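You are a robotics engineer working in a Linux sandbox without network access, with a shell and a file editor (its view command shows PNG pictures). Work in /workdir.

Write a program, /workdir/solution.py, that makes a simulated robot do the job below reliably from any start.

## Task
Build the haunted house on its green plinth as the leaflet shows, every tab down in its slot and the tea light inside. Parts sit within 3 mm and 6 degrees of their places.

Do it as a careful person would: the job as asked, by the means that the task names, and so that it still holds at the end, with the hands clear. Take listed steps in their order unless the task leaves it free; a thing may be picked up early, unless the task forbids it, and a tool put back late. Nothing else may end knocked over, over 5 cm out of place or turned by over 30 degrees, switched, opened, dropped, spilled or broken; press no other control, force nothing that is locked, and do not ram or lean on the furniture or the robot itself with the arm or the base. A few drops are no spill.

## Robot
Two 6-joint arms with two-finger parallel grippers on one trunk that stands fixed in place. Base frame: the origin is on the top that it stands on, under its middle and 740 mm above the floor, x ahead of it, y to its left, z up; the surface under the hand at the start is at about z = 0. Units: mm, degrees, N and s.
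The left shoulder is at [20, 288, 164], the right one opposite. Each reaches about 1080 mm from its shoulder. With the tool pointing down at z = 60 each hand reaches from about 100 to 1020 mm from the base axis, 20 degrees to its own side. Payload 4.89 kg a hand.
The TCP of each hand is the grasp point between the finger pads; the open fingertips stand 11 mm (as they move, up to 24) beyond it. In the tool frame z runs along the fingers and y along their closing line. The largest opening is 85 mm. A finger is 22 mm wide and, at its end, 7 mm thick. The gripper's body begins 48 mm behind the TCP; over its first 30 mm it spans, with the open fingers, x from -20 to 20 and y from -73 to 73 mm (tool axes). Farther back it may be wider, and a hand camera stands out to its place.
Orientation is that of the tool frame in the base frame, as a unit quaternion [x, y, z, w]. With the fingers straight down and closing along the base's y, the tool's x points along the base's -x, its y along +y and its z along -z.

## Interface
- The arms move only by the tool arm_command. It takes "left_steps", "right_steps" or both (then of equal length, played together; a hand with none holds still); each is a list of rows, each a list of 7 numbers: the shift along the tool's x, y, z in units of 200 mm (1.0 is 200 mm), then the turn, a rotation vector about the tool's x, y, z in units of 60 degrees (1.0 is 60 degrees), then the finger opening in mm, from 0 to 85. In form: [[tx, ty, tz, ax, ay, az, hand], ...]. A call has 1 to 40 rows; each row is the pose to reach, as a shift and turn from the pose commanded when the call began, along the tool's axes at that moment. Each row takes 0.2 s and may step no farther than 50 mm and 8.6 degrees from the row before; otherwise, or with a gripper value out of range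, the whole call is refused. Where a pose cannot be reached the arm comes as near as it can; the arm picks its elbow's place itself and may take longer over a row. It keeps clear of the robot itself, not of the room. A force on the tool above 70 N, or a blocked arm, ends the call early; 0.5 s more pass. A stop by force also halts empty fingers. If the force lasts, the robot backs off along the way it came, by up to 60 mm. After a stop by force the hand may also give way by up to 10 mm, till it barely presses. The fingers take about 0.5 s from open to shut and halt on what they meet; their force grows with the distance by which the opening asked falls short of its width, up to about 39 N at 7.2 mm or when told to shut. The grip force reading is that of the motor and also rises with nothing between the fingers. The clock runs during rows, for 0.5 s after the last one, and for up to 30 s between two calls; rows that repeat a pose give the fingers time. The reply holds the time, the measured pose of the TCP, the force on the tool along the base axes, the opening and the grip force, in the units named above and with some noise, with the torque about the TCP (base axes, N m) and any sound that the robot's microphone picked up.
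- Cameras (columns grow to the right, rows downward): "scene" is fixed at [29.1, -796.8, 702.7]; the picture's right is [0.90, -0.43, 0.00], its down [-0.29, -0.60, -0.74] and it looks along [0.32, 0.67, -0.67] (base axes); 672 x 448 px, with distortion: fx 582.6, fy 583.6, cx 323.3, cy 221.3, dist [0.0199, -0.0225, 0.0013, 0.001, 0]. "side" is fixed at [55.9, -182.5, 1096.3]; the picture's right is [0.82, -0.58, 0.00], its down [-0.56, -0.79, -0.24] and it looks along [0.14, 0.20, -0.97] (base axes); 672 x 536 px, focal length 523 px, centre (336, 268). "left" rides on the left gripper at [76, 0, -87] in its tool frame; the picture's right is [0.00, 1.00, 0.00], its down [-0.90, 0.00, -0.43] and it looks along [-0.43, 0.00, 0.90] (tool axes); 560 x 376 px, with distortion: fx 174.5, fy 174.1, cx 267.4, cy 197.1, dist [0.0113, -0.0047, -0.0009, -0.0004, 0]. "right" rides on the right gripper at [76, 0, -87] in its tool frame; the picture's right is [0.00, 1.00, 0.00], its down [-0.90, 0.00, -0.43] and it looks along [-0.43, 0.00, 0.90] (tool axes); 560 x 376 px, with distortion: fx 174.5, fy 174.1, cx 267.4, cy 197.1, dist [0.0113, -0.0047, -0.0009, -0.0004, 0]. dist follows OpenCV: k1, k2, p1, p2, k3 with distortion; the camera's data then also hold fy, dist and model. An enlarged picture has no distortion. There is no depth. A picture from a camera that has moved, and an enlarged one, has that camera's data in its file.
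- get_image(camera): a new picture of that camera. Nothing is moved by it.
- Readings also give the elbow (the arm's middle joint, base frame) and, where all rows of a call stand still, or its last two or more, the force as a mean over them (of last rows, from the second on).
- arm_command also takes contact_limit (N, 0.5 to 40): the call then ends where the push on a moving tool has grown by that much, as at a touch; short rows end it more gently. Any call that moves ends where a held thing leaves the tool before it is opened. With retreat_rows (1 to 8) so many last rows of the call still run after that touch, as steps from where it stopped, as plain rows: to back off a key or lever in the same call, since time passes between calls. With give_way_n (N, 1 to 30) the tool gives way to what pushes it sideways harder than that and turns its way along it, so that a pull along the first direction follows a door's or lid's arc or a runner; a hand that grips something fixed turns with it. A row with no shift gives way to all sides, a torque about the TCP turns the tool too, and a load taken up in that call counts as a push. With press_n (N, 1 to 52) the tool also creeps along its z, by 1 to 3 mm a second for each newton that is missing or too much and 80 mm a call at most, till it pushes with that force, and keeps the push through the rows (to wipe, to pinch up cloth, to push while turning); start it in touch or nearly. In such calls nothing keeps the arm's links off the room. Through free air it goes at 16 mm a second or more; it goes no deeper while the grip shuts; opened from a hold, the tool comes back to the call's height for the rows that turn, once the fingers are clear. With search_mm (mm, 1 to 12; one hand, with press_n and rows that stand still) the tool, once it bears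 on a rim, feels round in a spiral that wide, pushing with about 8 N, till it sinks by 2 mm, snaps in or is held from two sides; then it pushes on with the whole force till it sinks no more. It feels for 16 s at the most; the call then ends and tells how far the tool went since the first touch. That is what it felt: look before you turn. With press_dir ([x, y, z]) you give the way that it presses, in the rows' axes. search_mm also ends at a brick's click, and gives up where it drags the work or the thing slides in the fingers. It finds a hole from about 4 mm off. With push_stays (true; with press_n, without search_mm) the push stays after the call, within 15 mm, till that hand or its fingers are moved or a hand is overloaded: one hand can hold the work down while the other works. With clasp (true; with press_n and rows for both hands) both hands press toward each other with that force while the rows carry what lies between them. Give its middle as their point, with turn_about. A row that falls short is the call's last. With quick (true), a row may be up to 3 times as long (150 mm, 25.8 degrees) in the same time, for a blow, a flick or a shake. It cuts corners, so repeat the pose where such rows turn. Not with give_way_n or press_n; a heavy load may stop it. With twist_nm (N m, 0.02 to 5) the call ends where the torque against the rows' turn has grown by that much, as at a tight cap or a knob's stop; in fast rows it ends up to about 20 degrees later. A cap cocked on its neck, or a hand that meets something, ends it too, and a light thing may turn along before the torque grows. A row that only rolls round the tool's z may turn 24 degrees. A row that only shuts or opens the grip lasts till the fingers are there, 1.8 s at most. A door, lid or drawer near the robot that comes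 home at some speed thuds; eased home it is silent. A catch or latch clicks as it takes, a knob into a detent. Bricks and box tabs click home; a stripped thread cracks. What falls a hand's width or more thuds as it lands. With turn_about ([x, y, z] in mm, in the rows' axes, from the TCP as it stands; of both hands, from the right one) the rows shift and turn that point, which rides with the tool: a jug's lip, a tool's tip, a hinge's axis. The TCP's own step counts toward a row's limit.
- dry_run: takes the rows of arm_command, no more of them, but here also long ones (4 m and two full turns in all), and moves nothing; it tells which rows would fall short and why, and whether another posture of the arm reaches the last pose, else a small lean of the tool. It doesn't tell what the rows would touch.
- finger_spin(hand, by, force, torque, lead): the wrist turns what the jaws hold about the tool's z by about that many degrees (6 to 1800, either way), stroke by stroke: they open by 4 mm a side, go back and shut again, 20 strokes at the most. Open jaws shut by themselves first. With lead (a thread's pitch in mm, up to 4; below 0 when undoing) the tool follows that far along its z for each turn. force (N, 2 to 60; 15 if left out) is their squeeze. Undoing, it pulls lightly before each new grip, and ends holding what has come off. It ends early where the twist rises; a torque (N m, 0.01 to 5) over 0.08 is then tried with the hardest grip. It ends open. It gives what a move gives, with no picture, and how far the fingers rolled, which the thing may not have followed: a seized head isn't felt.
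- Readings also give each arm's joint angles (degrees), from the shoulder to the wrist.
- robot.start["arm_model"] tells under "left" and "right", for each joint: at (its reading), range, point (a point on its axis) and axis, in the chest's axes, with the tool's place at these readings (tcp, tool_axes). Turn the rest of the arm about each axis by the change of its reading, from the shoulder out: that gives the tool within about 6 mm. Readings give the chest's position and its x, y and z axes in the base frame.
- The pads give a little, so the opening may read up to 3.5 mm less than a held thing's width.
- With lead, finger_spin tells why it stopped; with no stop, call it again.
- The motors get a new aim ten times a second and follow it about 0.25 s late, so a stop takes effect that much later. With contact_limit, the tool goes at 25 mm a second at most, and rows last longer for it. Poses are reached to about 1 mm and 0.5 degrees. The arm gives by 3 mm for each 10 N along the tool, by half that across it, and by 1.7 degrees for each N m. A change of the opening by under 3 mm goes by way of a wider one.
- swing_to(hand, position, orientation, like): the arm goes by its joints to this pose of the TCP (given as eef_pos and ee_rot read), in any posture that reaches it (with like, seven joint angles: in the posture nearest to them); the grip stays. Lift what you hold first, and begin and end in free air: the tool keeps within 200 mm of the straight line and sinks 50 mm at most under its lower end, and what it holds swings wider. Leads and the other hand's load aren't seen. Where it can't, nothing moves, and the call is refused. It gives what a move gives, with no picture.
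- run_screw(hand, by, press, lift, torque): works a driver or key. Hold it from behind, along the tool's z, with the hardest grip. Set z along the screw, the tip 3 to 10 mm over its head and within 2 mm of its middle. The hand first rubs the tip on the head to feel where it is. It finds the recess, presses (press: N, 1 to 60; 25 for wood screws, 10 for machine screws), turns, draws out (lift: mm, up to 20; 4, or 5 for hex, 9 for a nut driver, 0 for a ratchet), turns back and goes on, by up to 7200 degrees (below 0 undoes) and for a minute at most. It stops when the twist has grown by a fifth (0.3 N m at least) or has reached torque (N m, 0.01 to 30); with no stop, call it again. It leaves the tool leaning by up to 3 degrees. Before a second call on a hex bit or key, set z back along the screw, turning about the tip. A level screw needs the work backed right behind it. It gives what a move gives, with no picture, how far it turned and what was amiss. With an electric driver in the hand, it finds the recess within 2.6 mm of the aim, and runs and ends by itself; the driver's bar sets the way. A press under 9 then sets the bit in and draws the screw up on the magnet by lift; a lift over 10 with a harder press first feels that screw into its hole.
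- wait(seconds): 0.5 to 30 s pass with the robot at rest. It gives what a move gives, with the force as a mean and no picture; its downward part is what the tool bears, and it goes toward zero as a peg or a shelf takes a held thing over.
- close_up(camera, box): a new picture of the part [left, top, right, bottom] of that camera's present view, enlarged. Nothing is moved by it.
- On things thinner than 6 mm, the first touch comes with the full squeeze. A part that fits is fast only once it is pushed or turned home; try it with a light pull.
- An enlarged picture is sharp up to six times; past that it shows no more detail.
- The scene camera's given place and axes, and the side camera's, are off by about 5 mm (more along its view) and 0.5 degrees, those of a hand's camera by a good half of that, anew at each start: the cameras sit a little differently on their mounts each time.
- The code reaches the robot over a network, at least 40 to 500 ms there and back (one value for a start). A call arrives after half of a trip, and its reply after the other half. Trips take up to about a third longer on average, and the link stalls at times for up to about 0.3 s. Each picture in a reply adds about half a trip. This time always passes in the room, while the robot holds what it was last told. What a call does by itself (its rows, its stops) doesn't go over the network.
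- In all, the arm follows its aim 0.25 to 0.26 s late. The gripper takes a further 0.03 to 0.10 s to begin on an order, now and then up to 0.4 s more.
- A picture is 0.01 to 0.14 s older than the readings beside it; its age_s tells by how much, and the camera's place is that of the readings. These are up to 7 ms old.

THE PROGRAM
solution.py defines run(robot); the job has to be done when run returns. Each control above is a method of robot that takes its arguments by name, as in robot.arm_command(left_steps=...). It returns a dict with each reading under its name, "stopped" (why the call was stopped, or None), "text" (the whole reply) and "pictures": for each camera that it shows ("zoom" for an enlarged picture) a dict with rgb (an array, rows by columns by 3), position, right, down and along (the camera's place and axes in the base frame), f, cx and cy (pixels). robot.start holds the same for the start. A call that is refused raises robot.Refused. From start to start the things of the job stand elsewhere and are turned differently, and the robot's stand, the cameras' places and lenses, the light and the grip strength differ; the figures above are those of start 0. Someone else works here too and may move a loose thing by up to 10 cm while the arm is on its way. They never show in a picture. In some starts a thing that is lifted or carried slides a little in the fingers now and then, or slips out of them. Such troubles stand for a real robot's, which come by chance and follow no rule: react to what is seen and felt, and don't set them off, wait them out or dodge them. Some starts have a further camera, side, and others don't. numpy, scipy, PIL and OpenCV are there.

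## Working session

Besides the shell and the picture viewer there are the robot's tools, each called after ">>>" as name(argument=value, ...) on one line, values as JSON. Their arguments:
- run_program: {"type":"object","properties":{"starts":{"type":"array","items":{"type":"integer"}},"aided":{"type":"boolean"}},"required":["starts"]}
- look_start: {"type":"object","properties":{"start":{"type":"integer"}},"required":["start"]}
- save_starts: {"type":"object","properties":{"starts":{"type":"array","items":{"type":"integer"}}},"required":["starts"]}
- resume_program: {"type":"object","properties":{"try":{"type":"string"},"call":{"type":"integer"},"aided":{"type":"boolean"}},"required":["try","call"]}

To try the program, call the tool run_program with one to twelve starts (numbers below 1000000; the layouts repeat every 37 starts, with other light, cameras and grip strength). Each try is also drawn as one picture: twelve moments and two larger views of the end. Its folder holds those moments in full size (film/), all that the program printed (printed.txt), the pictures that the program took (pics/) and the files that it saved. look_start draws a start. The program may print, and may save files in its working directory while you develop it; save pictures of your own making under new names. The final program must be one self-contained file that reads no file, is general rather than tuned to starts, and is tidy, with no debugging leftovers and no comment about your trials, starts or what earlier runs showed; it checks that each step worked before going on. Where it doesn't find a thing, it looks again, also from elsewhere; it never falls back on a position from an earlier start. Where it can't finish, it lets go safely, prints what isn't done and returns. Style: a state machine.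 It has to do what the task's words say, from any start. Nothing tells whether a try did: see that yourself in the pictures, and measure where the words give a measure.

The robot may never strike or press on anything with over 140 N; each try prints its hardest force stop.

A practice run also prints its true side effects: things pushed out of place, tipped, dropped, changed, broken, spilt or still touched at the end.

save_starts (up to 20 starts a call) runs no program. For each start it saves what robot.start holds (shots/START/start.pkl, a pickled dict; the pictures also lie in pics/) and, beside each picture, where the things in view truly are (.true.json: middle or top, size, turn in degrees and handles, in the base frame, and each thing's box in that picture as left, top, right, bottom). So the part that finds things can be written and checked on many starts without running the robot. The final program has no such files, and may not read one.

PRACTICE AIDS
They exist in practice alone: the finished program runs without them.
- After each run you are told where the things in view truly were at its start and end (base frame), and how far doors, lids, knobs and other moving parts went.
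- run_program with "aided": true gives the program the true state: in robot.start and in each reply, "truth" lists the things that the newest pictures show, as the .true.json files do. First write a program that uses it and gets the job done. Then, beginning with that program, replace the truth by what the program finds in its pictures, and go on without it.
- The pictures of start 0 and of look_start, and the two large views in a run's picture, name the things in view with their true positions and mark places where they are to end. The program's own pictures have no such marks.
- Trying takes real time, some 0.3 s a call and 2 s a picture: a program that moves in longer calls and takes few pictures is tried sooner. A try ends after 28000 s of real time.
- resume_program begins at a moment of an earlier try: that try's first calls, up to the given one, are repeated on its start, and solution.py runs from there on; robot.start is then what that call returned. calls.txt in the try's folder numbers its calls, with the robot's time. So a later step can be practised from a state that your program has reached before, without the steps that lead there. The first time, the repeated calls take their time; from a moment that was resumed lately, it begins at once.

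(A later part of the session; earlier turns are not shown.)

```bash
cd /workdir; cat src/p5_hand.py src/p6_scene.py
```

```text
# ----------------------------------------------------------------------------------------------------------------------
# The hands
# ----------------------------------------------------------------------------------------------------------------------

class Setback(Exception):
    """A step did not go as planned."""


class Hand:
    """One arm with its gripper and camera. Its load is the held body, posed in the tool frame."""

    def __init__(self, robot, name, side):
        self.robot, self.name, self.side = robot, name, side
        self.camera, self.load, self.other = Camera(CAMERA_MOUNT), None, None
        view = robot.start["pictures"][name]
        self.view_focal, self.view_centre = view["f"], np.array([view["cx"], view["cy"]])
        self.view_size = np.array(np.shape(view["rgb"])[1::-1])
        self.read(robot.start)
        self.aim, self.grip = self.pose, min(self.opening, 85.0)

    def read(self, reply):
        self.pose = shift(*reply[self.name + "_eef_pos"])
        self.pose[:3, :3] = Rotation.from_quat(reply[self.name + "_ee_rot"]).as_matrix()
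        self.opening = reply[self.name + "_opening"]
        self.force = np.array(reply[self.name + "_ft_force"])

    @property
    def posture(self):
        return self.posture_at(self.pose)

    def posture_at(self, poses):
        return Posture(self.side, poses, np.clip(max(self.opening, self.grip), 0, 85), self.load)

    @property
    def held(self):
        """The load as a body of the scene."""
        return Body(self.load.shape, self.pose @ self.load.pose)

    def gap_to_other(self, posture):
        return posture.gap_to(self.other.posture)

    def rows(self, poses):
        moves = [untwist(inverse(self.aim) @ pose) for pose in poses]
        return [[*map(float, move[:3] / 200), *map(float, move[3:] / 60), float(self.grip)] for move in moves]

    def command(self, poses, **options):
        """One call of the arm; says whether it ran to its end."""
        try:
            reply = self.robot.arm_command(**{self.name + "_steps": self.rows(poses)}, **options)
        except self.robot.Refused as refusal:
            raise Setback(f"a move was refused: {refusal}") from refusal
        self.read(reply)
        self.other.read(reply)
        error = untwist(inverse(poses[-1]) @ self.pose)
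        arrived = not reply["stopped"] and length(error[:3]) < 7 and length(error[3:]) < 2
        self.aim = poses[-1] @ twist(0.1 * error) if arrived and "press_n" not in options else self.pose
        for hand in (self, self.other):
            if hand.load and hand.opening < 2.0:
                hand.load = None
                raise Setback("it slipped out of the fingers")
        return arrived

    def follow(self, poses, **options):
        """Goes through the poses, in as many calls as that takes; says whether it got to the last."""
        poses = list(poses)
        while poses:
            count = 1
            while count < min(len(poses), 38) and length(untwist(inverse(self.aim) @ poses[count])[3:]) < 100:
                count += 1
            rows, poses = poses[:count], poses[count:]
            if not self.command(rows + rows[-1:] * (not poses), **options):
                return False
        return True

    def move(self, target, step=25.0, **options):
        return self.follow(line(self.aim, target, step), **options)

    def settle(self, target, tolerance):
        """Closes in on a pose that is nearly reached."""
        for attempt in range(4):
            if length(self.pose[:3, 3] - target[:3, 3]) < tolerance:
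                break
            self.move(shift(z=0.2 * (-1) ** attempt) @ target, 5.0)

        self.grip = opening
        self.command([self.aim] * 3)

    def let_go(self, opening, back):
        """Opens the fingers and draws them back; says whether they came clear."""
        self.load = None
        self.set_grip(opening)
        return self.move(self.aim @ shift(z=-back), 12)

    def press_down(self, force, rows, **options):
        """Creeps down until it pushes with the force."""
        along = [float(value) for value in self.aim[:3, :3].T @ -UP]
        self.command([self.aim] * rows, press_n=force, press_dir=along, **options)

    def photograph(self, points, margin=10.0):
        """An enlarged picture of the part of the view that holds these points."""
        local = apply(inverse(self.pose @ self.camera.mount), points)
        depth = np.maximum(local[:, 2:], 30.0)
        pixels = self.view_centre + self.view_focal * local[:, :2] / depth
        low = np.clip((pixels - margin * self.view_focal / depth).min(0), 0, self.view_size)
        high = np.clip((pixels + margin * self.view_focal / depth).max(0), 0, self.view_size)
        size = np.ceil(self.view_size * np.clip(((high - low) / self.view_size).max(), 1 / 6, 1))
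        corner = np.clip((low + high - size) // 2, 0, self.view_size - size)
        reply = self.robot.close_up(camera=self.name, box=[int(v) for v in (*corner, *(corner + size))])
        spheres = np.concatenate([self.posture.balls, self.other.posture.balls])
        return Picture(reply["pictures"]["zoom"], self.camera, self.pose, spheres)


# ----------------------------------------------------------------------------------------------------------------------
# The scene, and moving through it
# ----------------------------------------------------------------------------------------------------------------------

TRAVEL_HEIGHT = 310.0
ARM_GAP, LEAST_ARM_GAP = 32.0, 25.0
# Places for the left hand that leave the other arm ever more room, each with the trouble of getting there.
HOMES = [(0.0, (400, 300, 330)), (0.7, (400, 540, 330)), (1.2, (300, 700, 330)), (1.5, (260, 150, 550)),
         (1.8, (120, 230, 440))]
LEAFLET = Shape(Prism([(0, 0), (330, 0), (330, 265), (193, 265)], 640))
CUPBOARD = Shape(Prism(rectangle(400, 200, 200, 100), 1600))
CLOTHS = [Shape(*(Prism([(-100, 0), (100, 0), (50, 125), (-50, 125)], 130, colour, turn(z=yaw)) for yaw in (0, 90)))
          for colour in ("purple", "orange")]


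@dataclass(eq=False)
class Stand(Body):
    """The plinth or a holder, with the seats of the parts that stand in it."""
    seats: dict = field(default_factory=dict)

    @property
    def loaded_shape(self):
        parts = [prism.moved(seat) for kind, seat in self.seats.items() for prism in kind.shape.prisms]
        return Shape(*self.shape.prisms, *parts)


class Scene:
    """Where things are known to be. A body without a pose is lost or in a hand."""

    def __init__(self):
        self.table = 0.0
        self.plinth = Stand(PLINTH)
        self.stands = [self.plinth, *(Stand(HOLDER, seats=dict(seats)) for seats in HOLDER_SEATS)]
        self.parts = {kind: Body(kind.shape) for kind in STEPS}
        self.leaflet = Body(LEAFLET, shift(440))
        self.cupboard = Body(CUPBOARD, shift(430, 0, 790))
        self.cloths = [Body(shape) for shape in CLOTHS]

    def kit(self, without=None):
        return [body for body in [*self.stands, *self.parts.values()] if body.pose is not None and body is not without]

    def obstacles(self, without=None):
        return [*self.kit(without), self.leaflet, self.cupboard, *(c for c in self.cloths if c.pose is not None)]

    def seat(self, kind):
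        return self.plinth.pose @ kind.seat

    def stand_of(self, kind):
        return next((stand for stand in self.stands if kind in stand.seats), None)

    def put_stand(self, stand, pose):
        stand.pose = pose
        for kind, seat in stand.seats.items():
            self.parts[kind].pose = pose @ seat
        if stand is self.plinth:
            self.leaflet.pose = shift(max(self.leaflet.pose[0, 3], stand.points[:, 0].max() + 10))

    def take_out(self, kind, pose=None):
        """Notes that a part stands in no slot any more."""
        for stand in self.stands:
            stand.seats.pop(kind, None)
        self.parts[kind].pose = pose

    def gaps(self, centres, radii, without=None):
        """For each row of spheres, the least gap to the table and the things on it, up to 40 mm."""
        gaps = np.minimum(centres[..., 2] - radii - self.table, 40.0)
        for body in self.obstacles(without):
            near = length(centres - body.centre) - radii < body.shape.radius + 40
            if near.any():
                reach = np.broadcast_to(radii, near.shape)[near]
                gaps[near] = np.minimum(gaps[near], body.distance(centres[near]) - reach)
        return gaps.min(-1)

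    def room(self, posture, without=None):
        """For each pose, the least room that arm and load have, less a margin that grows with the link's size."""
        gaps = self.gaps(posture.spheres[:, posture.moving], 1.15 * posture.radii[posture.moving], without)
        return np.minimum(gaps, posture.own_room() + 5)


def routes(hand, start, target):
    """Ways through free air from one pose to another, the plainest and lowest first."""
    lowest = max(start[2, 3], target[2, 3])
    highest = max(lowest, TRAVEL_HEIGHT)
    heights = np.linspace(lowest, highest, 4) if hand.load else [highest]
    overs = [[at_height(start, height), at_height(target, height)] for height in heights]
    middle = (start[:3, 3] + target[:3, 3]) / 2
    homes = [tool_pose([max(middle[0], 370), middle[1], highest]), tool_pose([400, 220 * hand.side, highest + 30])]
    for stops in [[], *overs, *([overs[-1][0], home, overs[-1][1]] for home in homes)]:
        way = [start[None]]
        for stop in [*stops, target]:
            if np.abs(stop - way[-1][-1]).max() > 1e-6:
                legs = [line(way[-1][-1], stop, 25.0 if hand.load else 40.0, extra) for extra in (0, 360, -360)]
                way.append(min(legs, key=lambda leg: np.abs(np.diff(
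                    hand.posture_at(np.concatenate([way[-1][-1:], leg])).roll)).sum()))
        yield np.concatenate(way)


class Driver:
    """Takes the hands through the scene, clear of it and of each other."""

    def __init__(self, scene):
        self.scene = scene

    def route(self, hand, target, alone=False):
        """The plainest way to the target that has room; alone, the other arm has to stay as it stands."""
        ranked = []
        for rank, way in enumerate(routes(hand, hand.aim, target)):
            posture = hand.posture_at(way)
            room = self.scene.room(posture)
            distance = np.minimum(length(way[:, :3, 3] - way[0, :3, 3]), length(way[:, :3, 3] - way[-1, :3, 3]))
            wanted = np.minimum(np.minimum(room[0], room[-1]) + 0.2 * distance - 1, 15)
            apart = hand.gap_to_other(posture)
            blocked = apart.min() < min(ARM_GAP, apart[0])
            if room.min() > min(room[0], 1) - 1 and not (blocked and alone):
                ranked.append((max((wanted - room).max(), 0) + 3 * blocked + 0.1 * rank, rank, way))
                if ranked[-1][0] < 1:
                    break
        return min(ranked)[2] if ranked else None

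    def parking(self, hand, swept):
        """Poses of a hand that keep its arm clear of the other arm's postures, the handiest first."""
        places = [*itertools.product((260, 340, 430), (230, 320, 420, 540, 700), (330, 440)), *dict(HOMES).values()]
        poses = [tool_pose([x, y * hand.side, z], yaw) for x, y, z in places for yaw in (0, yaw_and_lean(hand.aim)[0])]
        room = self.scene.room(hand.posture_at(np.array(poses)))
        ranked = []
        for pose in itertools.compress(poses, room > 8):
            gap = swept.gap_to(hand.posture_at(pose)).min()
            if gap > LEAST_ARM_GAP:
                ranked.append((length(untwist(inverse(hand.aim) @ pose)) - 12 * min(gap, 80), len(ranked), pose))
        return [pose for _, _, pose in sorted(ranked)]

    def make_way(self, hand, poses):
        """Moves the other arm if it stands where this hand's arm has to go; says whether the way is free."""
        swept = hand.posture_at(poses)
        if hand.gap_to_other(swept).min() > ARM_GAP + 8:
            return True
        for pose in self.parking(hand.other, swept)[:12]:
            way = self.route(hand.other, pose, alone=True)
            if way is not None and hand.other.follow(way[1:]):
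                return True
        return hand.gap_to_other(swept).min() > LEAST_ARM_GAP

    def go(self, hand, target, then=(), alone=False):
        """Takes a hand to a pose in free air and says whether it got there.

        Unless it goes alone, the other arm makes way for it, also for the poses that are to follow."""
        way = self.route(hand, target, alone)
        return way is not None and (alone or self.make_way(hand, np.array([*way, *then]))) and hand.follow(way[1:])

    def face(self, hand, points, slants, distance, asides=(0, 50, -50), earlier=(), facing=None, without=None,
             beside=None):
        """Takes a hand's camera to a good view of the points: unlike the earlier pictures, and along facing.

        Beside lists poses that the other arm needs room for, first that of the picture; it is then not moved."""
        centre, poses, rays = (points.min(0) + points.max(0)) / 2, [], []
        for azimuth, slant, aside in itertools.product(range(0, 360, 20), slants, asides):
            rays.append(apply(turn(z=azimuth) @ turn(y=slant), UP))
            pose = turn(z=azimuth + 180) @ turn(y=-max(slant - 22, 0)) @ turn(z=aside) @ DOWN
            poses.append(shift(*(centre + distance * rays[-1] - apply(pose, CAMERA_MOUNT[:3, 3]))) @ pose)
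        poses, rays, alone = np.array(poses), np.array(rays), beside is not None
        posture = hand.posture_at(poses)
        room = self.scene.room(posture)
        others = [hand.other.posture_at(pose) for pose in (*(beside if alone else ()), hand.other.pose)]
        apart = np.min([posture.gap_to(other) for other in others], 0) > ARM_GAP + 8
        score = np.minimum(room, 25) / 50 + 0.4 * apart - np.abs(posture.roll - hand.posture.roll) / 500
        score -= length(poses[:, :3, 3] - hand.pose[:3, 3]) / 800
        if facing is not None:
            score += 3 * np.minimum(np.abs(rays @ facing), 0.6)
        if earlier:
            before = unit(np.array([picture.pose[:3, 3] for picture in earlier]) - centre)
            score += 2 * np.minimum(length(rays[:, None] - before).min(1), 0.9)
        usable = np.flatnonzero((room > 8) & (apart | (not alone)))
        usable = usable[np.argsort(-score[usable])][:60]
        points, bodies = points[::len(points) // 40 + 1], self.scene.obstacles(without)
        for k in usable:
            eye = centre + distance * rays[k]
            hidden = [body.hides(eye, points) for body in bodies
                      if segment_distance(body.centre, eye, centre) < body.shape.radius + 60]
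            hidden.append(behind(np.c_[posture.arm[k], posture.arm_radii], eye, points))
            if alone or apart[k]:
                hidden.append(behind(others[0].balls, eye, points))
            score[k] -= 4 * np.any(hidden, 0).mean()
        return any(self.go(hand, poses[k], alone=alone) for k in usable[np.argsort(-score[usable])][:10])
```

```bash
cd /workdir; cat src/p7_grasp.py src/p8_finder.py
```

```text
# ----------------------------------------------------------------------------------------------------------------------
# Choosing how to hold a part
# ----------------------------------------------------------------------------------------------------------------------

PAD = np.array([(x, 0.0, -back) for x in np.linspace(-10.5, 10.5, 15) for back in np.arange(0.5, 35, 1.5)])
MOST_LEAN = 62.0
HANDOVER_COST = 2.5
HANDOVER_BACK = 90.0


@dataclass(eq=False)
class Grasp:
    """The tool's pose in a part's frame, the width held, the opening to come with and how deep the fingers go."""
    pose: np.ndarray
    width: float
    opening: float
    depth: float
    cost: float = 0.0


def grasp_at(kind, hold, tip):
    """The grasp whose fingertips end at a pose in the frame of a hold, if the pads bear and the gripper is clear."""
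    width = 2 * hold.half
    bearing = PAD[hold.outline_distance(apply(tip, PAD)) < 0]
    if len(bearing) < 7:
        return None
    pose, spheres = hold.frame @ tip @ shift(z=-fingertip(width)), gripper_spheres(width)
    if (kind.shape.distance(apply(pose, spheres[:, :3])) - spheres[:, 3] < np.where(spheres[:, 3] < 8, -0.8, 2)).any():
        return None
    points = apply(inverse(hold.frame @ tip), kind.shape.points)
    passed = points[(np.abs(points[:, 0]) < 13) & (points[:, 2] < 0.5)]
    widest = max(width, 2 * np.abs(passed[:, 1]).max(initial=0))
    if widest > 77:
        return None
    firmness = np.sqrt(bearing.var(0).sum()) / np.sqrt(PAD.var(0).sum())
    middle = apply(hold.frame @ tip, bearing.mean(0))
    cost = -2 * np.log(firmness) + length(middle[:2]) / 15 + abs(bearing[:, 0].mean()) / 8 + middle[2] / 300
    return Grasp(pose, width, min(widest + 18, 85), -passed[:, 2].min(initial=0), cost)


@functools.cache
def grasps_of(kind):
    grasps = []
    for hold in kind.holds:
        middle = (hold.low + hold.high) / 2
        for angle, aside in itertools.product(range(0, 360, 15), (-14, -7, 0, 7, 14)):
            axis = shift(*middle) @ turn(y=angle) @ shift(aside) @ DOWN
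            reach = np.arange(-90, 90, 0.5)
            across = apply(axis, np.stack(np.broadcast_arrays(np.linspace(-11, 11, 12)[:, None], 0, reach), -1))
            inside = reach[(hold.outline_distance(across) < 0).any(0)]
            for depth in (4.5, 6.5, 8.5, 11, 14, 19, 26, 34, 44, 56):
                if len(inside) and depth < np.ptp(inside) + 4:
                    grasps.append(grasp_at(kind, hold, axis @ shift(z=inside[0] + depth)))
    grasps = [grasp for grasp in grasps if grasp]
    return grasps + [replace(grasp, pose=grasp.pose @ turn(z=180)) for grasp in grasps]


def lean_cost(tools):
    lean = np.degrees(np.arccos(np.clip(-tools[..., 2, 2], -1, 1)))
    return np.where(lean < MOST_LEAN, lean / 40, np.inf)


def ways_near(tool, grasp):
    """The poses through which a hand comes to a grasp or leaves it, empty or with the part."""
    backs = [tool @ shift(z=-back) for back in (12, 25, grasp.depth + 25)]
    return np.array([tool, *backs, *(shift(z=lift) @ tool for lift in (20, 45, 80, 130))])


def gripper_gap(first, second):
    """The least gap between two grippers that come to, hold and leave the same part."""
    def swept(grasp):
        stages = [(0, grasp.width), (0, grasp.opening), (15, grasp.opening), (35, grasp.opening)]
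        spheres = np.concatenate([gripper_spheres(opening) - (0, 0, back, 0) for back, opening in stages])
        return apply(grasp.pose, spheres[:, :3]), spheres[:, 3]

    (centres, radii), (other_centres, other_radii) = swept(first), swept(second)
    return (cdist(centres, other_centres) - radii[:, None] - other_radii).min()


def shortfall(room, wanted=8.0):
    return np.maximum(wanted - room, 0) ** 2 / 40


def detour_cost(side, swept):
    """What it takes to have the other arm out of the way of an arm's postures."""
    best = np.inf
    for cost, (x, y, z) in HOMES:
        if cost < best:
            gap = swept.gap_to(Posture(-side, tool_pose([x, -y * side, z]), 85)).min()
            best = min(best, cost + shortfall(gap, ARM_GAP + 2) if gap > LEAST_ARM_GAP + 1 else np.inf)
    return best


@dataclass(eq=False)
class Plan:
    """Which hand takes a part and how, and the part's pose at that moment."""
    cost: float
    hand: Hand = None
    grasp: Grasp = None
    pose: np.ndarray = None
    direct: bool = True

    def __bool__(self):
        return self.hand is not None

    def resembles(self, other):
        apart = untwist(inverse(other.pose @ other.grasp.pose) @ self.pose @ self.grasp.pose)
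        return self.hand is other.hand and length(apart) < 30


class Planner:
    """Finds grasps that have room both where a part is and where it has to go."""

    def __init__(self, scene, hands):
        self.scene, self.hands = scene, hands

    def holding(self, hand, kind, grasp, pose, most=np.inf, least_room=1.5):
        """The plan to hold a part at that variant of a pose which costs least, if it costs less than most."""
        variants, body, best = kind.variants(pose), self.scene.parts[kind], Plan(np.inf)
        variants = variants[lean_cost(variants @ grasp.pose) < most]
        if not len(variants):
            return best
        tools = variants @ grasp.pose
        ways, shut = np.array([ways_near(tool, grasp) for tool in tools]), Posture(hand.side, tools, grasp.width)
        wide = self.scene.room(Posture(hand.side, ways, grasp.opening), body).reshape(len(tools), -1)
        tight, on_the_way = np.minimum(self.scene.room(shut, body), wide[:, 0]), wide[:, 1:].min(1)
        costs = lean_cost(tools) + shortfall(tight) + shortfall(on_the_way) / 2 + np.abs(shut.roll) / 900
        costs[(tight < least_room) | (on_the_way < 1.5) | (shut.own_room() < 0)] = np.inf
        for k in np.argsort(costs):
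            if costs[k] < most:
                cost = costs[k] + detour_cost(hand.side, Posture(hand.side, ways[k], grasp.opening))
                if cost < most:
                    best, most = Plan(cost, hand, grasp, variants[k]), cost
        return best

    def seating(self, hand, kind, grasp, most=np.inf):
        return self.holding(hand, kind, grasp, self.scene.seat(kind), most)

    @staticmethod
    def candidates(kind, poses):
        """A part's grasps with the least that each can cost at these poses, the cheapest first."""
        grasps = grasps_of(kind)
        tools, costs = np.array([grasp.pose for grasp in grasps]), np.array([grasp.cost for grasp in grasps])
        for pose in poses:
            costs += lean_cost(kind.variants(pose)[:, None] @ tools).min(0)
        return [(costs[k], grasps[k]) for k in np.argsort(costs) if np.isfinite(costs[k])]

    def picking(self, kind, tried):
        """The best plan to pick a part up: to take it straight to its seat, or to hand it over on the way."""
        source, best = self.scene.parts[kind].pose, Plan(np.inf)
        for direct, poses, extra in ((True, [source, self.scene.seat(kind)], 0.0), (False, [source], HANDOVER_COST)):
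            ahead = 0.3  # how much more than its least a plan is taken to cost
            for (least, grasp), hand in itertools.product(self.candidates(kind, poses), self.hands):
                if least + extra + ahead >= best.cost:
                    break
                cost = grasp.cost + extra + 0.3 * (hand.side * source[1, 3] < 0)
                plan = self.holding(hand, kind, grasp, source, best.cost - cost, least_room=-2.5)
                if not plan:
                    continue
                cost += plan.cost + 2.0 * sum(plan.resembles(earlier) for earlier in tried)
                sequel = (self.seating if direct else self.handover)(hand, kind, grasp, best.cost - cost)
                if sequel:
                    best = replace(plan, cost=cost + sequel.cost, direct=direct)
                    ahead = max(0.3, (plan.cost + sequel.cost) * (not direct) - 1.5)
        return best

    def handover(self, giver, kind, held, most=np.inf):
        """The best plan for the other hand to take a part over in the air, if it costs less than most."""
        best = Plan(most)
        for least, grasp in self.candidates(kind, [self.scene.seat(kind)]):
            if least >= best.cost - 0.5:
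                break
            turned = [replace(grasp, pose=pose @ grasp.pose) for pose in kind.variants(np.eye(4))]
            gap, grasp = max(((gripper_gap(held, each), each) for each in turned), key=lambda pair: pair[0])
            cost = grasp.cost + shortfall(gap, 12) if gap > 4 else np.inf
            if cost < best.cost:
                cost += self.seating(giver.other, kind, grasp, best.cost - cost).cost
            if cost < best.cost and (pose := self.meeting(giver, kind, held, grasp)) is not None:
                best = Plan(cost, giver.other, grasp, pose)
        return best

    def meeting(self, giver, kind, held, grasp):
        """A pose of the part at which both hands can hold it, low and over free table if that can be."""
        backs = -held.pose[:3, 2], -grasp.pose[:3, 2]
        upward, toward_giver = unit(backs[0] + backs[1]), unit(backs[0] - backs[1])
        level = shift()
        level[:3, :3] = np.cross(toward_giver, upward), toward_giver, upward
        turns = np.array([turn(z=heading + 90 - 90 * giver.side) @ turn(x=lean) @ level @ shift(*-kind.shape.centre)
                          for heading in (0, 30, -30, 60, -60) for lean in (0, 20, -20)])
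        places = np.array(list(itertools.product((260, 330, 400), range(-210, 211, 70), (110, 170, 250))), float)
        poses = np.concatenate([shift(*place) @ turns for place in places])
        costs = np.repeat(places[:, 2] / 100 + np.abs(places[:, 1]) / 400
                          + np.maximum(200 - length((places - self.scene.plinth.centre)[:, :2]), 0) / 50, len(turns))
        load, back = Body(kind.shape, inverse(held.pose)), shift(z=-HANDOVER_BACK)
        stages = [(giver.side, held.pose, held.opening, load), (-giver.side, grasp.pose, grasp.opening, None),
                  (giver.side, held.pose @ back, held.opening, None), (-giver.side, grasp.pose @ back, grasp.opening, None)]
        for side, tool, opening, cargo in stages:
            room = self.scene.room(Posture(side, poses @ tool, opening, cargo), self.scene.parts[kind])
            poses, costs = poses[room > 12], (costs + shortfall(room, 25) / 4)[room > 12]
            if not len(poses):
                return None
        for pose in poses[np.argsort(costs)][:40]:
            gives, takes, left, comes = (Posture(side, pose @ tool, opening, cargo) for side, tool, opening, cargo in stages)
            if min(comes.gap_to(gives), left.gap_to(takes)) > ARM_GAP + 4:
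                return pose
        return None

    def setting_down(self, hand):
        """Poses of a hand that hold its load just over free table, the best first."""
        held = hand.held
        lowest = min(held.points[:, 2].min(), (hand.posture.hand[0, :, 2] - hand.posture.hand_radii).min())
        moves = np.array([(x - held.centre[0], y - held.centre[1], self.scene.table + 30 - lowest)
                          for x in range(160, 421, 30) for y in range(-560, 561, 30)])
        poses = np.array([shift(*move) @ hand.pose for move in moves])
        low = np.repeat(held.points[None, ::6], len(moves), 0) + moves[:, None]
        low[..., 2] = self.scene.table + 45
        costs = length(moves[:, :2]) / 30 - np.minimum(self.scene.room(hand.posture_at(poses)), 27)
        return poses[np.argsort(costs - self.scene.gaps(low, 0.0))]


# ----------------------------------------------------------------------------------------------------------------------
# Finding things
# ----------------------------------------------------------------------------------------------------------------------

# For the left hand: its place and yaw, and the ranges of x and y that its picture is to show.
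OVERVIEWS = [((400, 240, -120), (90, 480), (0, 600)), ((330, 190, 75), (90, 500), (130, 620)),
             ((290, 130, -20), (70, 520), (-200, 350))]
CALIBRATION_VIEWS = [(10, 0, 300), (55, 50, 300), (20, -50, 270), (55, -50, 320), (25, 50, 280)]
NEIGHBOURHOOD = np.array(list(itertools.product(range(-100, 101, 40), range(-100, 101, 40), [20])), float)


class Finder:
    """Keeps the scene up to date from pictures."""

    def __init__(self, scene, driver, hands):
        self.scene, self.driver, self.hands = scene, driver, hands
        self.overviews = 0

    def overview(self):
        """Pictures of the table by the empty hands; each time from slightly other places."""
        pictures, change = [], (0, 1, -1)[self.overviews % 3]
        self.overviews += 1
        for hand, ((x, y, yaw), xs, ys) in itertools.product(self.hands, OVERVIEWS):
            place = [x + 30 * change, (y - 50 * abs(change)) * hand.side, 340]
            if not hand.load and self.driver.go(hand, tool_pose(place, (yaw + 25 * change) * hand.side)):
                pictures.append(hand.photograph([(i, j * hand.side, 20) for i in xs for j in ys], 0))
        return pictures

    def close_views(self, points, count, distance=250.0, body=None):
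        """Pictures of some points from several sides, by whichever empty hand can get there."""
        pictures = []
        for hand in sorted(self.hands, key=lambda hand: -hand.side * points[:, 1].mean()):
            while not hand.load and len(pictures) < count and self.driver.face(
                    hand, points, (25, 45), distance, earlier=pictures, without=body,
                    facing=body.pose[:3, 1] if body and not pictures else None):
                pictures.append(hand.photograph(points, 18))
        return pictures

    def learn_wood(self, pictures):
        table = np.array(list(itertools.product(range(100, 440, 10), range(-600, 600, 10), [0])), float)
        for hand in self.hands:
            seen = [sample(picture.rgb, picture.project(table[picture.shows(table)])[None])[0]
                    for picture in pictures if picture.camera is hand.camera]
            if seen:
                hand.camera.wood = np.median(np.concatenate(seen), 0)

    def find(self, pictures, shape, last, rests, spread, own):
        """Fits a shape where it was last, and if it is not plainly there, at the likeliest places of the table."""
        known = [body for body in self.scene.parts.values() if body.pose is not None and body not in own]
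        matches = [Match(last) if last is None else fit(shape, last, pictures, spread / 2, known)]
        if matches[0].support < 0.72 and any(prism.colour for prism in shape.prisms):
            colours = ColourMap(pictures, known)
            places = [place for rest in rests for place in colours.search(shape, shift(z=self.scene.table) @ rest, 3)]
            places.sort(key=lambda place: -place[0])
            matches += [fit(shape, pose, pictures, spread, known, (0.5, 1.0)) for _, pose in places[:12]]
        matches = [match for match in matches
                   if match and Body(shape, match.pose).points[:, 2].min() > self.scene.table - 6]
        return max(matches, key=lambda match: match.support + match.sharpness, default=Match(last))

    def find_stand(self, pictures, stand):
        """Finds a stand with its parts. A part that is missing from a holder then counts as lost."""
        scene, own = self.scene, [self.scene.parts[kind] for kind in stand.seats]
        rest = shift(z=PLINTH_TOP if stand is scene.plinth else HOLDER_TOP)
        match = self.find(pictures, stand.loaded_shape, stand.pose, [rest], np.array([6, 6, 2.5, 0, 0, 3]), own)
        if match:
            scene.put_stand(stand, match.pose)
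        for kind, body in zip(list(stand.seats), own):
            if match and stand is not scene.plinth:
                seen = fit(kind.shape, body.pose, pictures, np.array([2, 2, 2, 1, 1, 1]), scene.kit(body), [1.0])
                if seen.count > 60 and seen.support < 0.4:
                    scene.take_out(kind)

    def survey(self, near=None):
        """Finds everything anew, with a closer look round a place; with a part in a hand, only the plinth."""
        scene, busy = self.scene, any(hand.load for hand in self.hands)
        pictures = [] if near is None else self.close_views(NEIGHBOURHOOD + near * (1, 1, 0), 3, 330.0)
        pictures += self.overview()
        if scene.plinth.pose is None:
            self.learn_wood(pictures)
        for stand in [scene.plinth] if busy else scene.stands:
            self.find_stand(pictures, stand)
        for kind, body in scene.parts.items():
            if not busy and scene.stand_of(kind) is None:
                spread = np.array([6, 6, 6, 10, 10, 10])
                body.pose = self.find(pictures, kind.shape, body.pose, kind.rests(), spread, [body]).pose
        for cloth in scene.cloths:
            if cloth.pose is None:
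                score, pose = ColourMap(pictures, scene.kit()).search(cloth.shape, np.eye(4), 1)[0]
                cloth.pose = pose if score > 0.15 else None

    def calibrate(self):
        """Calibrates both cameras on the plinth; says whether that worked."""
        plinth, pictures = self.scene.plinth, []
        for hand in self.hands:
            taken = []
            for slant, aside, distance in CALIBRATION_VIEWS:
                if self.driver.face(hand, plinth.points, [slant], distance, [aside], taken[-2:], without=plinth):
                    taken.append(hand.photograph(plinth.points))
            pictures += taken
        if not calibrate(plinth, pictures, [hand.camera for hand in self.hands]):
            return False
        self.scene.table = plinth.pose[2, 3] - PLINTH_TOP
        return True

    def examine(self, kind):
        """Measures a part where it is thought to be, and its holder by it; says whether it is there."""
        body, holder = self.scene.parts[kind], self.scene.stand_of(kind)
        if body.pose is None:
            return False
        spread = np.array([5, 5, 3, 1, 1, 3] if holder else [5, 5, 5, 7, 7, 7])
        match = fit(kind.shape, body.pose, self.close_views(body.points, 2, body=body), spread, self.scene.kit(body))
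        if match and holder:
            self.scene.put_stand(holder, shift(*(match.pose - body.pose)[:3, 3]) @ holder.pose)
        if match:
            body.pose = match.pose
        return bool(match)

    def anchor(self, pictures, others=()):
        """Measures the plinth in the first picture that shows it, and places the other pictures by it."""
        scene, found = self.scene, False
        for picture in pictures:
            match = fit(PLINTH, scene.plinth.pose, [picture], np.array([2, 2, 0.7, 0, 0, 0.7]),
                        [*scene.kit(scene.plinth), *others])
            if match and match.count > 50:
                if not found:
                    scene.put_stand(scene.plinth, match.pose)
                picture.tool, found = scene.plinth.pose @ inverse(match.pose) @ picture.tool, True
        if not found:
            raise Setback("the plinth is no longer where it was")

    def measure_load(self, hand, pictures):
        """Measures how a part sits in the fingers, in which it may have slid or swung."""
        pads = shift(z=fingertip(max(hand.opening, 0)) - 10)
        shape, best = hand.load.shape.moved(inverse(pads) @ hand.load.pose), Match(None)
        for swing in (0, 20, -20, 45, -45, 70, -70):
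            match = fit(shape, hand.pose @ pads @ turn(y=swing), pictures, np.array([5, 0.6, 5, 1, 7, 1]),
                        self.scene.kit(), (0.2, 0.4, 0.7, 1.0, 1.5))
            best = max(best, match, key=lambda each: each.sharpness * bool(each))
            if best.support > 0.75:
                break
        if not best:
            raise Setback("it does not sit in the fingers as it should")
        hand.load.pose = inverse(hand.pose) @ best.pose @ inverse(pads) @ hand.load.pose

    def measure_seated(self, kind, pictures):
        """Fits a built part, and says whether that fit lies in its place."""
        body = self.scene.parts[kind]
        match = fit(kind.shape, body.pose, pictures, np.array([2, 2, 3, 2, 2, 2]), self.scene.kit(body))
        error = untwist(inverse(body.pose) @ match.pose)
        return match, length(error[:3]) < 2.2 and length(error[3:5] if kind is TEA_LIGHT else error[3:]) < 4
```

```bash
cd /workdir; cat src/p9_build.py; cat dev/hook.py
```

```text
# ----------------------------------------------------------------------------------------------------------------------
# The state machine
# ----------------------------------------------------------------------------------------------------------------------

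class State(Enum):
    SURVEY = auto()
    NEXT_STEP = auto()
    LOCATE = auto()
    PICK = auto()
    HAND_OVER = auto()
    CARRY = auto()
    LOWER = auto()
    SEAT = auto()
    RELEASE = auto()
    CHECK = auto()
    REVIEW = auto()
    RECOVER = auto()
    PUT_DOWN = auto()
    STOP = auto()
    DONE = auto()


MOST_TRIES = 8  # how often a state may be entered for one part
MOST_TRIES_IN_HAND = 3
# Parts that pass close by built ones come down a little beside their seats, by this much along the plinth's x and y.
STAND_OFF = {LEFT_WALL: (0, -6), RIGHT_WALL: (0, -6), DOOR_GABLE: (0, -6), GHOST: (8, 0), TREE: (8, 0)}


class Builder:
    """Each state is a method that does its work, checks it and returns the next state, or raises a Setback."""

    def __init__(self, robot):
        self.hands = left, right = Hand(robot, "left", 1), Hand(robot, "right", -1)
        left.other, right.other = right, left
        self.scene = Scene()
        self.driver = Driver(self.scene)
        self.finder = Finder(self.scene, self.driver, self.hands)
        self.planner = Planner(self.scene, self.hands)
        self.kind = self.hand = self.grasp = self.variant = self.trouble = None
        self.calibrated = self.watched = self.reviewed = False
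        self.tried, self.tries_in_hand = [], 0

    def run(self):
        state, entries = State.SURVEY, Counter()
        while state is not State.DONE:
            entries[self.kind, state] += 1
            if entries[self.kind, state] > MOST_TRIES * (1 + (state in (State.CARRY, State.RECOVER))):
                state = State.STOP
            try:
                state = getattr(self, state.name.lower())()
            except Setback as trouble:
                state, self.trouble = State.RECOVER, trouble

    # What the states share

    @property
    def part(self):
        return self.scene.parts[self.kind]

    @property
    def grasp_as_held(self):
        return replace(self.grasp, pose=inverse(self.hand.load.pose))

    @property
    def sinking(self):
        """How far the part goes down from its first possible touch to its seat."""
        return TAB_DEPTH if self.kind.tab else RING_HEIGHT

    def goal(self, lift=0.0, stand_off=False):
        """The pose of the part over its seat."""
        aside = np.multiply(STAND_OFF.get(self.kind, (0, 0)), stand_off)
        return self.scene.plinth.pose @ shift(*aside, lift) @ self.variant

    def tool_for(self, pose):
        return pose @ inverse(self.hand.load.pose)

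    def offset(self):
        """The held part's shift and turn from its seat, at its foot."""
        foot = shift(z=-TAB_DEPTH * bool(self.kind.tab))
        return untwist(inverse(self.goal() @ foot) @ self.hand.held.pose @ foot)

    def watch(self, tool, then=()):
        """Takes the free hand's camera to where it sees the held part when the tool is at a pose."""
        points = apply(tool, self.hand.load.points)
        self.watched = self.driver.face(self.hand.other, points, (42, 60), 270, facing=tool[:3, 1],
                                        beside=[tool, *then])

    def pictures(self, points, margin):
        return [hand.photograph(points, margin) for hand in (self.hand, self.hand.other)[:1 + self.watched]]

    def pictures_on_plinth(self, body):
        """Pictures of a body over or in its seat, placed by the plinth."""
        plinth = self.scene.plinth
        round_seat = np.clip(rectangle(110, 110, *self.kind.seat[:2, 3]), (-105, -80), (105, 80))
        pictures = self.pictures(np.concatenate([body.points, apply(plinth.pose, np.c_[round_seat, np.zeros(4)])]), 8)
        self.finder.anchor(pictures, [body])
        return pictures

    def take(self, hand, grasp, pose):
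        """From a hand's place before a part: looks at it once more, comes in and closes the fingers on it."""
        upright, clear = np.abs(pose[2, :3]), grasp.depth + 25
        match = fit(self.kind.shape, pose, [hand.photograph(apply(pose, self.kind.shape.points), 15)],
                    np.r_[1.5 - upright, 0.5 + 0.5 * upright], self.scene.kit(self.part))
        if not match:
            raise Setback("it is no longer where it was")
        tool, before = match.pose @ grasp.pose, hand.aim
        if hand.move(tool @ shift(z=-clear)) and hand.move(tool @ shift(z=-2), 10, contact_limit=5):
            hand.settle(tool, 0.6)
            hand.set_grip(0)
        if hand.grip > 0 or not -4.0 < hand.opening - grasp.width < 2.0:
            hand.let_go(grasp.opening, length(before[:3, 3] - hand.aim[:3, 3]))
            raise Setback("the fingers did not get hold of it")
        error = untwist(inverse(hand.pose) @ tool) * (1, 0, 1, 0, 1, 0)
        hand.load = Body(self.kind.shape, twist(error) @ inverse(grasp.pose))
        self.hand, self.grasp = hand, grasp

    def align(self, lift, tolerance):
        """Lines the part up over its seat, by as many small moves as the arm's coarse steps need."""
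        for attempt in range(6):
            self.hand.move(self.tool_for(self.goal(lift + 0.7 * (attempt % 3))), 5.0)
            x, y, _, _, _, yaw = np.abs(self.offset())
            if x < 0.8 and y + np.radians(yaw) * self.kind.tab < tolerance + 0.06 * attempt:
                break
            foot = self.goal(lift - TAB_DEPTH * bool(self.kind.tab))
            self.hand.aim = foot @ twist(self.offset() * (0.5, 0.5, 0, 0, 0, 0.5)) @ inverse(foot) @ self.hand.aim

    # The states

    def survey(self):
        self.finder.survey()
        self.calibrated = self.scene.plinth.pose is not None and self.finder.calibrate()
        if not self.calibrated:
            raise Setback("the plinth was not found")
        return State.NEXT_STEP

    def next_step(self):
        self.kind = next((kind for kind in STEPS if kind not in self.scene.plinth.seats), None)
        if self.kind in (ROOF, None) and not self.reviewed:
            return State.REVIEW
        return State.LOCATE if self.kind else State.STOP

    def locate(self):
        self.hand = None
        if not self.finder.examine(self.kind):
            raise Setback("it was not found")
        return State.PICK

    def pick(self):
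        plan = self.planner.picking(self.kind, self.tried)
        if not plan:
            raise Setback("no grasp has room")
        self.hand, self.tries_in_hand = plan.hand, 0
        self.tried.append(plan)
        hand, grasp, tool = plan.hand, plan.grasp, plan.pose @ plan.grasp.pose
        hand.grip = grasp.opening
        if not self.driver.go(hand, tool @ shift(z=-grasp.depth - 25), ways_near(tool, grasp)):
            raise Setback("the hand did not get to it")
        self.take(hand, grasp, plan.pose)
        self.scene.take_out(self.kind)
        free = shift(z=20) @ hand.aim
        if not hand.follow([*line(hand.aim, free, 5), *line(free, shift(z=40) @ free, 14)]):
            raise Setback("it did not come free")
        return State.CARRY if plan.direct else State.HAND_OVER

    def hand_over(self):
        """Passes the part to the other hand, which takes it as its seat needs."""
        giver, taker = self.hand, self.hand.other
        self.watch(giver.aim)
        self.finder.measure_load(giver, self.pictures(giver.held.points, 30))
        held = self.grasp_as_held
        plan = self.planner.handover(giver, self.kind, held)
        if not plan:
            return State.PUT_DOWN
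        taker.grip, self.watched = plan.grasp.opening, True
        if not (self.driver.go(giver, self.tool_for(plan.pose))
                and self.driver.go(taker, plan.pose @ plan.grasp.pose @ shift(z=-HANDOVER_BACK), alone=True)):
            raise Setback("the hands did not get together")
        self.finder.measure_load(giver, self.pictures(giver.held.points, 20))
        if length(giver.held.points - apply(plan.pose, self.kind.shape.points)).max() > 12:
            return State.HAND_OVER
        self.take(taker, plan.grasp, giver.held.pose)
        if not giver.let_go(held.opening, HANDOVER_BACK):
            raise Setback("the fingers did not come clear")
        return State.CARRY

    def carry(self):
        """Brings the part high over its seat, and measures how it sits in the fingers."""
        hand, scene = self.hand, self.scene
        plan = self.planner.seating(hand, self.kind, self.grasp_as_held)
        if not plan:
            return State.HAND_OVER
        self.variant = inverse(scene.plinth.pose) @ plan.pose
        highest = Body(scene.plinth.loaded_shape, scene.plinth.pose).points[:, 2].max()
        lift = max(highest + 25 - apply(plan.pose, self.kind.shape.points)[:, 2].min(), 50)
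        ways = ways_near(self.tool_for(plan.pose), self.grasp)
        if not self.driver.go(hand, self.tool_for(self.goal(lift, True)), ways):
            raise Setback("the hand did not get to its seat")
        self.watch(hand.aim, ways)
        self.finder.measure_load(hand, self.pictures_on_plinth(hand.held))
        slid = length(hand.held.points - apply(self.goal(lift, True), self.kind.shape.points)).max() > 6
        return State.CARRY if slid else State.LOWER

    def lower(self):
        """Brings the part just over its seat, and measures it against the plinth."""
        hand, low = self.hand, self.tool_for(self.goal(self.sinking + 15, True))
        self.watch(low, ways_near(self.tool_for(self.goal()), self.grasp))
        if not hand.follow([*line(hand.aim, at_height(low, hand.aim[2, 3])),
                            *line(at_height(low, hand.aim[2, 3]), low, 15)], contact_limit=5):
            raise Setback("it met something on its way down")
        self.finder.measure_load(hand, self.pictures_on_plinth(hand.held))
        return State.SEAT

    def seat(self):
        hand, tab = self.hand, self.kind.tab
        self.align(self.sinking + 2.5, 0.3 if tab else 0.5)
        hand.press_down(4, 8)
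        if tab and self.offset()[2] > TAB_DEPTH - 2.5:
            hand.press_down(8, 2, search_mm=3)
        force = 9 if tab else 4
        for _ in range(3):
            if hand.force[2] < 0.7 * force:
                hand.press_down(force, 6)
        if self.offset()[2] > 2.0:
            raise Setback("it does not go down into its seat")
        return State.RELEASE

    def release(self):
        self.scene.plinth.seats[self.kind], self.part.pose, self.reviewed = self.variant, self.goal(), False
        if not self.hand.let_go(self.grasp.opening, self.grasp.depth + 25):
            raise Setback("the fingers did not come clear")
        return State.CHECK

    def check(self):
        match, in_place = self.finder.measure_seated(self.kind, self.pictures_on_plinth(self.part))
        return State.NEXT_STEP if match and in_place else State.REVIEW

    def review(self):
        """Looks at what is built, as far as the roof leaves it within reach. What is amiss counts as not built."""
        plinth, self.hand = self.scene.plinth, None
        pictures = self.finder.close_views(Body(plinth.loaded_shape, plinth.pose).points, 3, 320.0)
        self.finder.anchor(pictures)
        for kind in STEPS[STEPS.index(ROOF) * (ROOF in plinth.seats):]:
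            if kind in plinth.seats:
                match, in_place = self.finder.measure_seated(kind, pictures)
                if match.count > 60 and (match.support < 0.4 or match.support > 0.65 and not in_place):
                    self.scene.take_out(kind, match.pose)
                    self.trouble = f"the {kind.name} is not in its place"
        self.reviewed = True
        return State.NEXT_STEP

    def recover(self):
        """Backs away, looks at the table anew and takes the step up again from where things are."""
        if not self.calibrated:
            return State.SURVEY
        hand, near = self.hand, None
        if hand:
            near = self.scene.plinth.centre if hand.load else hand.pose[:3, 3]
            hand.move(shift(z=np.clip(280 - hand.aim[2, 3], 1, 70)) @ hand.aim, 12, contact_limit=15)
        self.finder.survey(near)
        if hand and hand.load:
            self.tries_in_hand += 1
            return State.CARRY if self.tries_in_hand < MOST_TRIES_IN_HAND else State.PUT_DOWN
        if self.kind is None or self.kind in self.scene.plinth.seats:
            return State.REVIEW
        return State.LOCATE

    def put_down(self):
        """Lays the held part on free table."""
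        hand = self.hand
        if not any(self.driver.go(hand, pose) for pose in self.planner.setting_down(hand)[:20]):
            raise Setback("there is no free place to put it down")
        hand.move(shift(z=-40) @ hand.aim, 8, contact_limit=4)
        self.part.pose = hand.held.pose
        hand.let_go(max(self.grasp.opening, hand.opening + 10), self.grasp.depth + 25)
        return State.RECOVER

    def stop(self):
        """Lets go, takes the hands clear and tells how the job stands."""
        with suppress(Setback):
            if self.hand and self.hand.load:
                self.put_down()
        for hand in self.hands:
            with suppress(Setback):
                self.driver.go(hand, tool_pose([380, 300 * hand.side, 340]))
        missing = [kind.name for kind in STEPS if kind not in self.scene.plinth.seats]
        print(f"Not done: {', '.join(missing)} ({self.trouble})." if missing else "The haunted house is built.")
        return State.DONE


def run(robot):
    Builder(robot).run()
import pickle, time, sys, traceback
np.set_printoptions(precision=2,suppress=True,linewidth=200)
DEV=dict(t=0,pics=[],truth={},calls=0,state='')
def say(*a):
    with open('log.txt','a') as f: print('%5.0f c%d'%(DEV['t'],DEV['calls']),*a,file=f)
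class Spy:
    def __init__(s,r): s.r=r; s.start=r.start; s.Refused=r.Refused
    def __getattr__(s,n):
        f=getattr(s.r,n)
        def g(**k):
            r=f(**k); DEV['calls']+=1; DEV['t']=r.get('time_s',DEV['t'])
            if r.get('truth'):
                for t in r['truth']: DEV['truth'][t['name']]=t
            if n=='close_up': DEV['z']=r['pictures']['zoom']
            extra=[l for l in r['text'].split('\n') if not l.startswith(('left_','right_','chest','time_s','truth','stopped in')) and 'joints allow' not in l] if n!='close_up' else []
            if r.get('stopped') or extra: say('      !',n,{a:b for a,b in k.items() if 'steps' not in a and a!='press_dir'},r.get('stopped'),'|'.join(extra)[:300])
            return r
        return g
_photo=Hand.photograph
def photograph(self,*a,**k):
    p=_photo(self,*a,**k); z=DEV['z']; p.number=len(DEV['pics']); DEV['pics'].append(1)
    e=dict(tag=DEV['state'],hand=self.name,data=dict(z,rgb=cv2.imencode('.png',np.asarray(z['rgb']))[1]),tool=p.tool,spheres=p.spheres,mount=self.camera.mount,wood=self.camera.wood)
    with open('pics.pkl','ab') as f: pickle.dump(e,f)
    return p
Hand.photograph=photograph
_fit=fit
def name_of(shape):
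    for k in STEPS:
        if k.shape.prisms[0].outline is shape.prisms[0].outline: return k.name
    return 'plinth' if shape.prisms[0] is PLINTH.prisms[0] else 'holder'
def fit(shape,guess,pictures,spread,others=(),*a,**k):
    t=time.process_time(); m=_fit(shape,guess,pictures,spread,others,*a,**k)
    if len(pictures)<4: say('    fit',name_of(shape),[p.number for p in pictures],'sup %.2f/%.2f n%d'%(m.support,m.sharpness,m.count),'at',m.pose[:3,3].round(1),'yaw %.1f tilt %.1f'%(yaw_of(m.pose),tilt_of(m.pose)),'d',untwist(inverse(guess)@m.pose).round(1))
    with open('fits.pkl','ab') as f: pickle.dump(dict(name=name_of(shape),frame=shape.prisms[0].frame,guess=guess,pose=m.pose,spread=spread,support=m.support,sharpness=m.sharpness,count=m.count,pics=[p.number for p in pictures],tools=[p.tool for p in pictures],mounts=[p.camera.mount for p in pictures],others=[(name_of(b.shape),b.pose) for b in others],state=DEV['state']),f)
    return m
_find=Finder.find
def find(self,pictures,shape,last,*a):
    t=time.process_time(); m=_find(self,pictures,shape,last,*a)
    say('    find',name_of(shape),'%d-%d'%(pictures[0].number,pictures[-1].number),'sup %.2f/%.2f n%d'%(m.support,m.sharpness,m.count),*(() if m.pose is None else ('at',Body(shape,m.pose).centre.round(1),'yaw %.1f tilt %.1f'%(yaw_of(m.pose),tilt_of(m.pose)))),'' if last is None or m.pose is None else 'moved %.1f'%length(m.pose[:3,3]-last[:3,3]),'%.1fs'%(time.process_time()-t))
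    return m
Finder.find=find
def snapshot(b):
    sc=b.scene
    return dict(table=sc.table,stands=[(h.pose,{k.name:v for k,v in h.seats.items()}) for h in sc.stands],parts={k.name:p.pose for k,p in sc.parts.items()},leaflet=sc.leaflet.pose,cloths=[c.pose for c in sc.cloths],overviews=b.finder.overviews,
      hands=[dict(mount=h.camera.mount,wood=h.camera.wood,pose=h.pose,aim=h.aim,grip=h.grip,opening=h.opening,load=h.load and h.load.pose) for h in b.hands],kind=b.kind and b.kind.name,hand=b.hand and b.hand.name,grasp=b.grasp and vars(b.grasp),variant=b.variant,flags=(b.calibrated,b.watched,b.reviewed,b.tries_in_hand),dropped=set(DEV.get('dropped',())))
def restore(b,s):
    sc=b.scene; K={k.name:k for k in STEPS}
    sc.table=s['table']; sc.leaflet.pose=s['leaflet']; b.finder.overviews=s['overviews']; DEV['dropped']=set(s['dropped'])
    for h,p in zip(sc.cloths,s['cloths']): h.pose=p
    for h,(p,seats) in zip(sc.stands,s['stands']): h.pose=p; h.seats={K[n]:v for n,v in seats.items()}
    for n,p in s['parts'].items(): sc.parts[K[n]].pose=p
    b.kind=K.get(s['kind']); b.variant=s['variant']; b.calibrated,b.watched,b.reviewed,b.tries_in_hand=s['flags']; b.grasp=s['grasp'] and Grasp(**s['grasp'])
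    for h,d in zip(b.hands,s['hands']):
        h.camera.mount,h.camera.wood,h.pose,h.aim,h.grip,h.opening=d['mount'],d['wood'],d['pose'],d['aim'],d['grip'],d['opening']
        h.load=None if d['load'] is None else Body(b.kind.shape,d['load'])
        if h.name==s['hand']: b.hand=h
def wrap(name):
    f=getattr(Builder,name)
    def g(self):
        DEV['state']=name+' '+(self.kind.name if self.kind else ''); say(DEV['state'].upper())
        with open('states.pkl','ab') as o: pickle.dump(dict(call=DEV['calls'],state=name,npics=len(DEV['pics']),**snapshot(self)),o)
        try: r=f(self)
        except Setback as e:
            say('  SETBACK',e); DEV.setdefault('setbacks',[]).append('%s: %s'%(DEV['state'],e))
            if len(DEV['setbacks'])>OPT.get('most',12): print('DEV ABORT',DEV['setbacks']); return State.DONE
            raise
        if name=='survey': say('  mounts',[untwist(inverse(CAMERA_MOUNT)@h.camera.mount) for h in self.hands],'plinth',self.scene.plinth.pose[:3,3],'cloths',[None if c.pose is None else c.pose[:2,3] for c in self.scene.cloths])
        if name=='check' and OPT.get('until')==self.kind.name: return State.DONE
        return r
    setattr(Builder,name,g)
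for st in State:
    if st is not State.DONE: wrap(st.name.lower())
def wrap_plan(name):
    f=getattr(Planner,name)
    def plan(self,*a,**k):
        t=time.process_time(); p=f(self,*a,**k)
        if p: say('  '+name,p.hand.name,'direct' if p.direct else 'indirect','cost %.1f w%d o%d d%d'%(p.cost,p.grasp.width,p.grasp.opening,p.grasp.depth),'tcp',p.grasp.pose[:3,3].round(1),'along',p.grasp.pose[:3,2],'at',(p.pose@p.grasp.pose)[:3,3].round(),'lean %d'%(180-tilt_of(p.pose@p.grasp.pose)),'%.1fs'%(time.process_time()-t))
        return p
    setattr(Planner,name,plan)
wrap_plan('picking'); wrap_plan('handover')
_cmd=Hand.command
def command(self,poses,**o):
    b=DEV['b']; grip=self.grip
    if self.load and self is b.hand and DEV['state'].startswith('carry') and b.kind.name in OPT.get('drop',()) and b.kind.name not in DEV.setdefault('dropped',set()) and len(poses)>3:
        DEV['dropped'].add(b.kind.name); n=max(1,int(len(poses)*DEV['random'].uniform(*OPT.get('when',(0,.7))))); poses=poses[:n+1]
        rows=self.rows(poses)
        for r in rows[-2:]: r[-1]=min(85.,self.opening+14.)
        r=self.robot.arm_command(**{self.name+'_steps':rows}); self.read(r); self.aim=self.pose; say('  DEV DROP at',self.pose[:3,3])
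        poses=[self.aim]*4
    try: r=_cmd(self,poses,**o)
    finally:
        if DEV['state'].startswith('seat') and self.load: say('    ',{k:v for k,v in o.items() if k!='press_dir'},'off',b.offset(),'F',self.force,'open',self.opening)
        if DEV['state'].startswith(('pick','hand_over')) and grip==0 and len(poses)==3: say('     shut',self.name,self.opening,'F',self.force,self.other.force)
    if not r and 'press_n' not in o: say('      short',self.name,untwist(inverse(poses[-1])@self.pose),self.pose[:3,3],self.force)
    return r
Hand.command=command
OPT={}
def run(robot):
    b=DEV['b']=Builder(Spy(robot)); DEV['random']=np.random.default_rng(int(abs(b.hands[0].pose[0,3])*10)+OPT.get('seed',0))
    if 'resume' in OPT:
        R=OPT['resume']; f=open(R[0],'rb')
        while True:
            s=pickle.load(f)
            if s['call']==R[1] and (len(R)<3 or s['state']==R[2]): break
        restore(b,s); DEV['calls']=s['call']; Builder.survey=lambda self,old=Builder.survey: (setattr(Builder,'survey',old),State[s['state'].upper()])[1]
    b.run()
    print('setbacks:',DEV.get('setbacks',[]))
```

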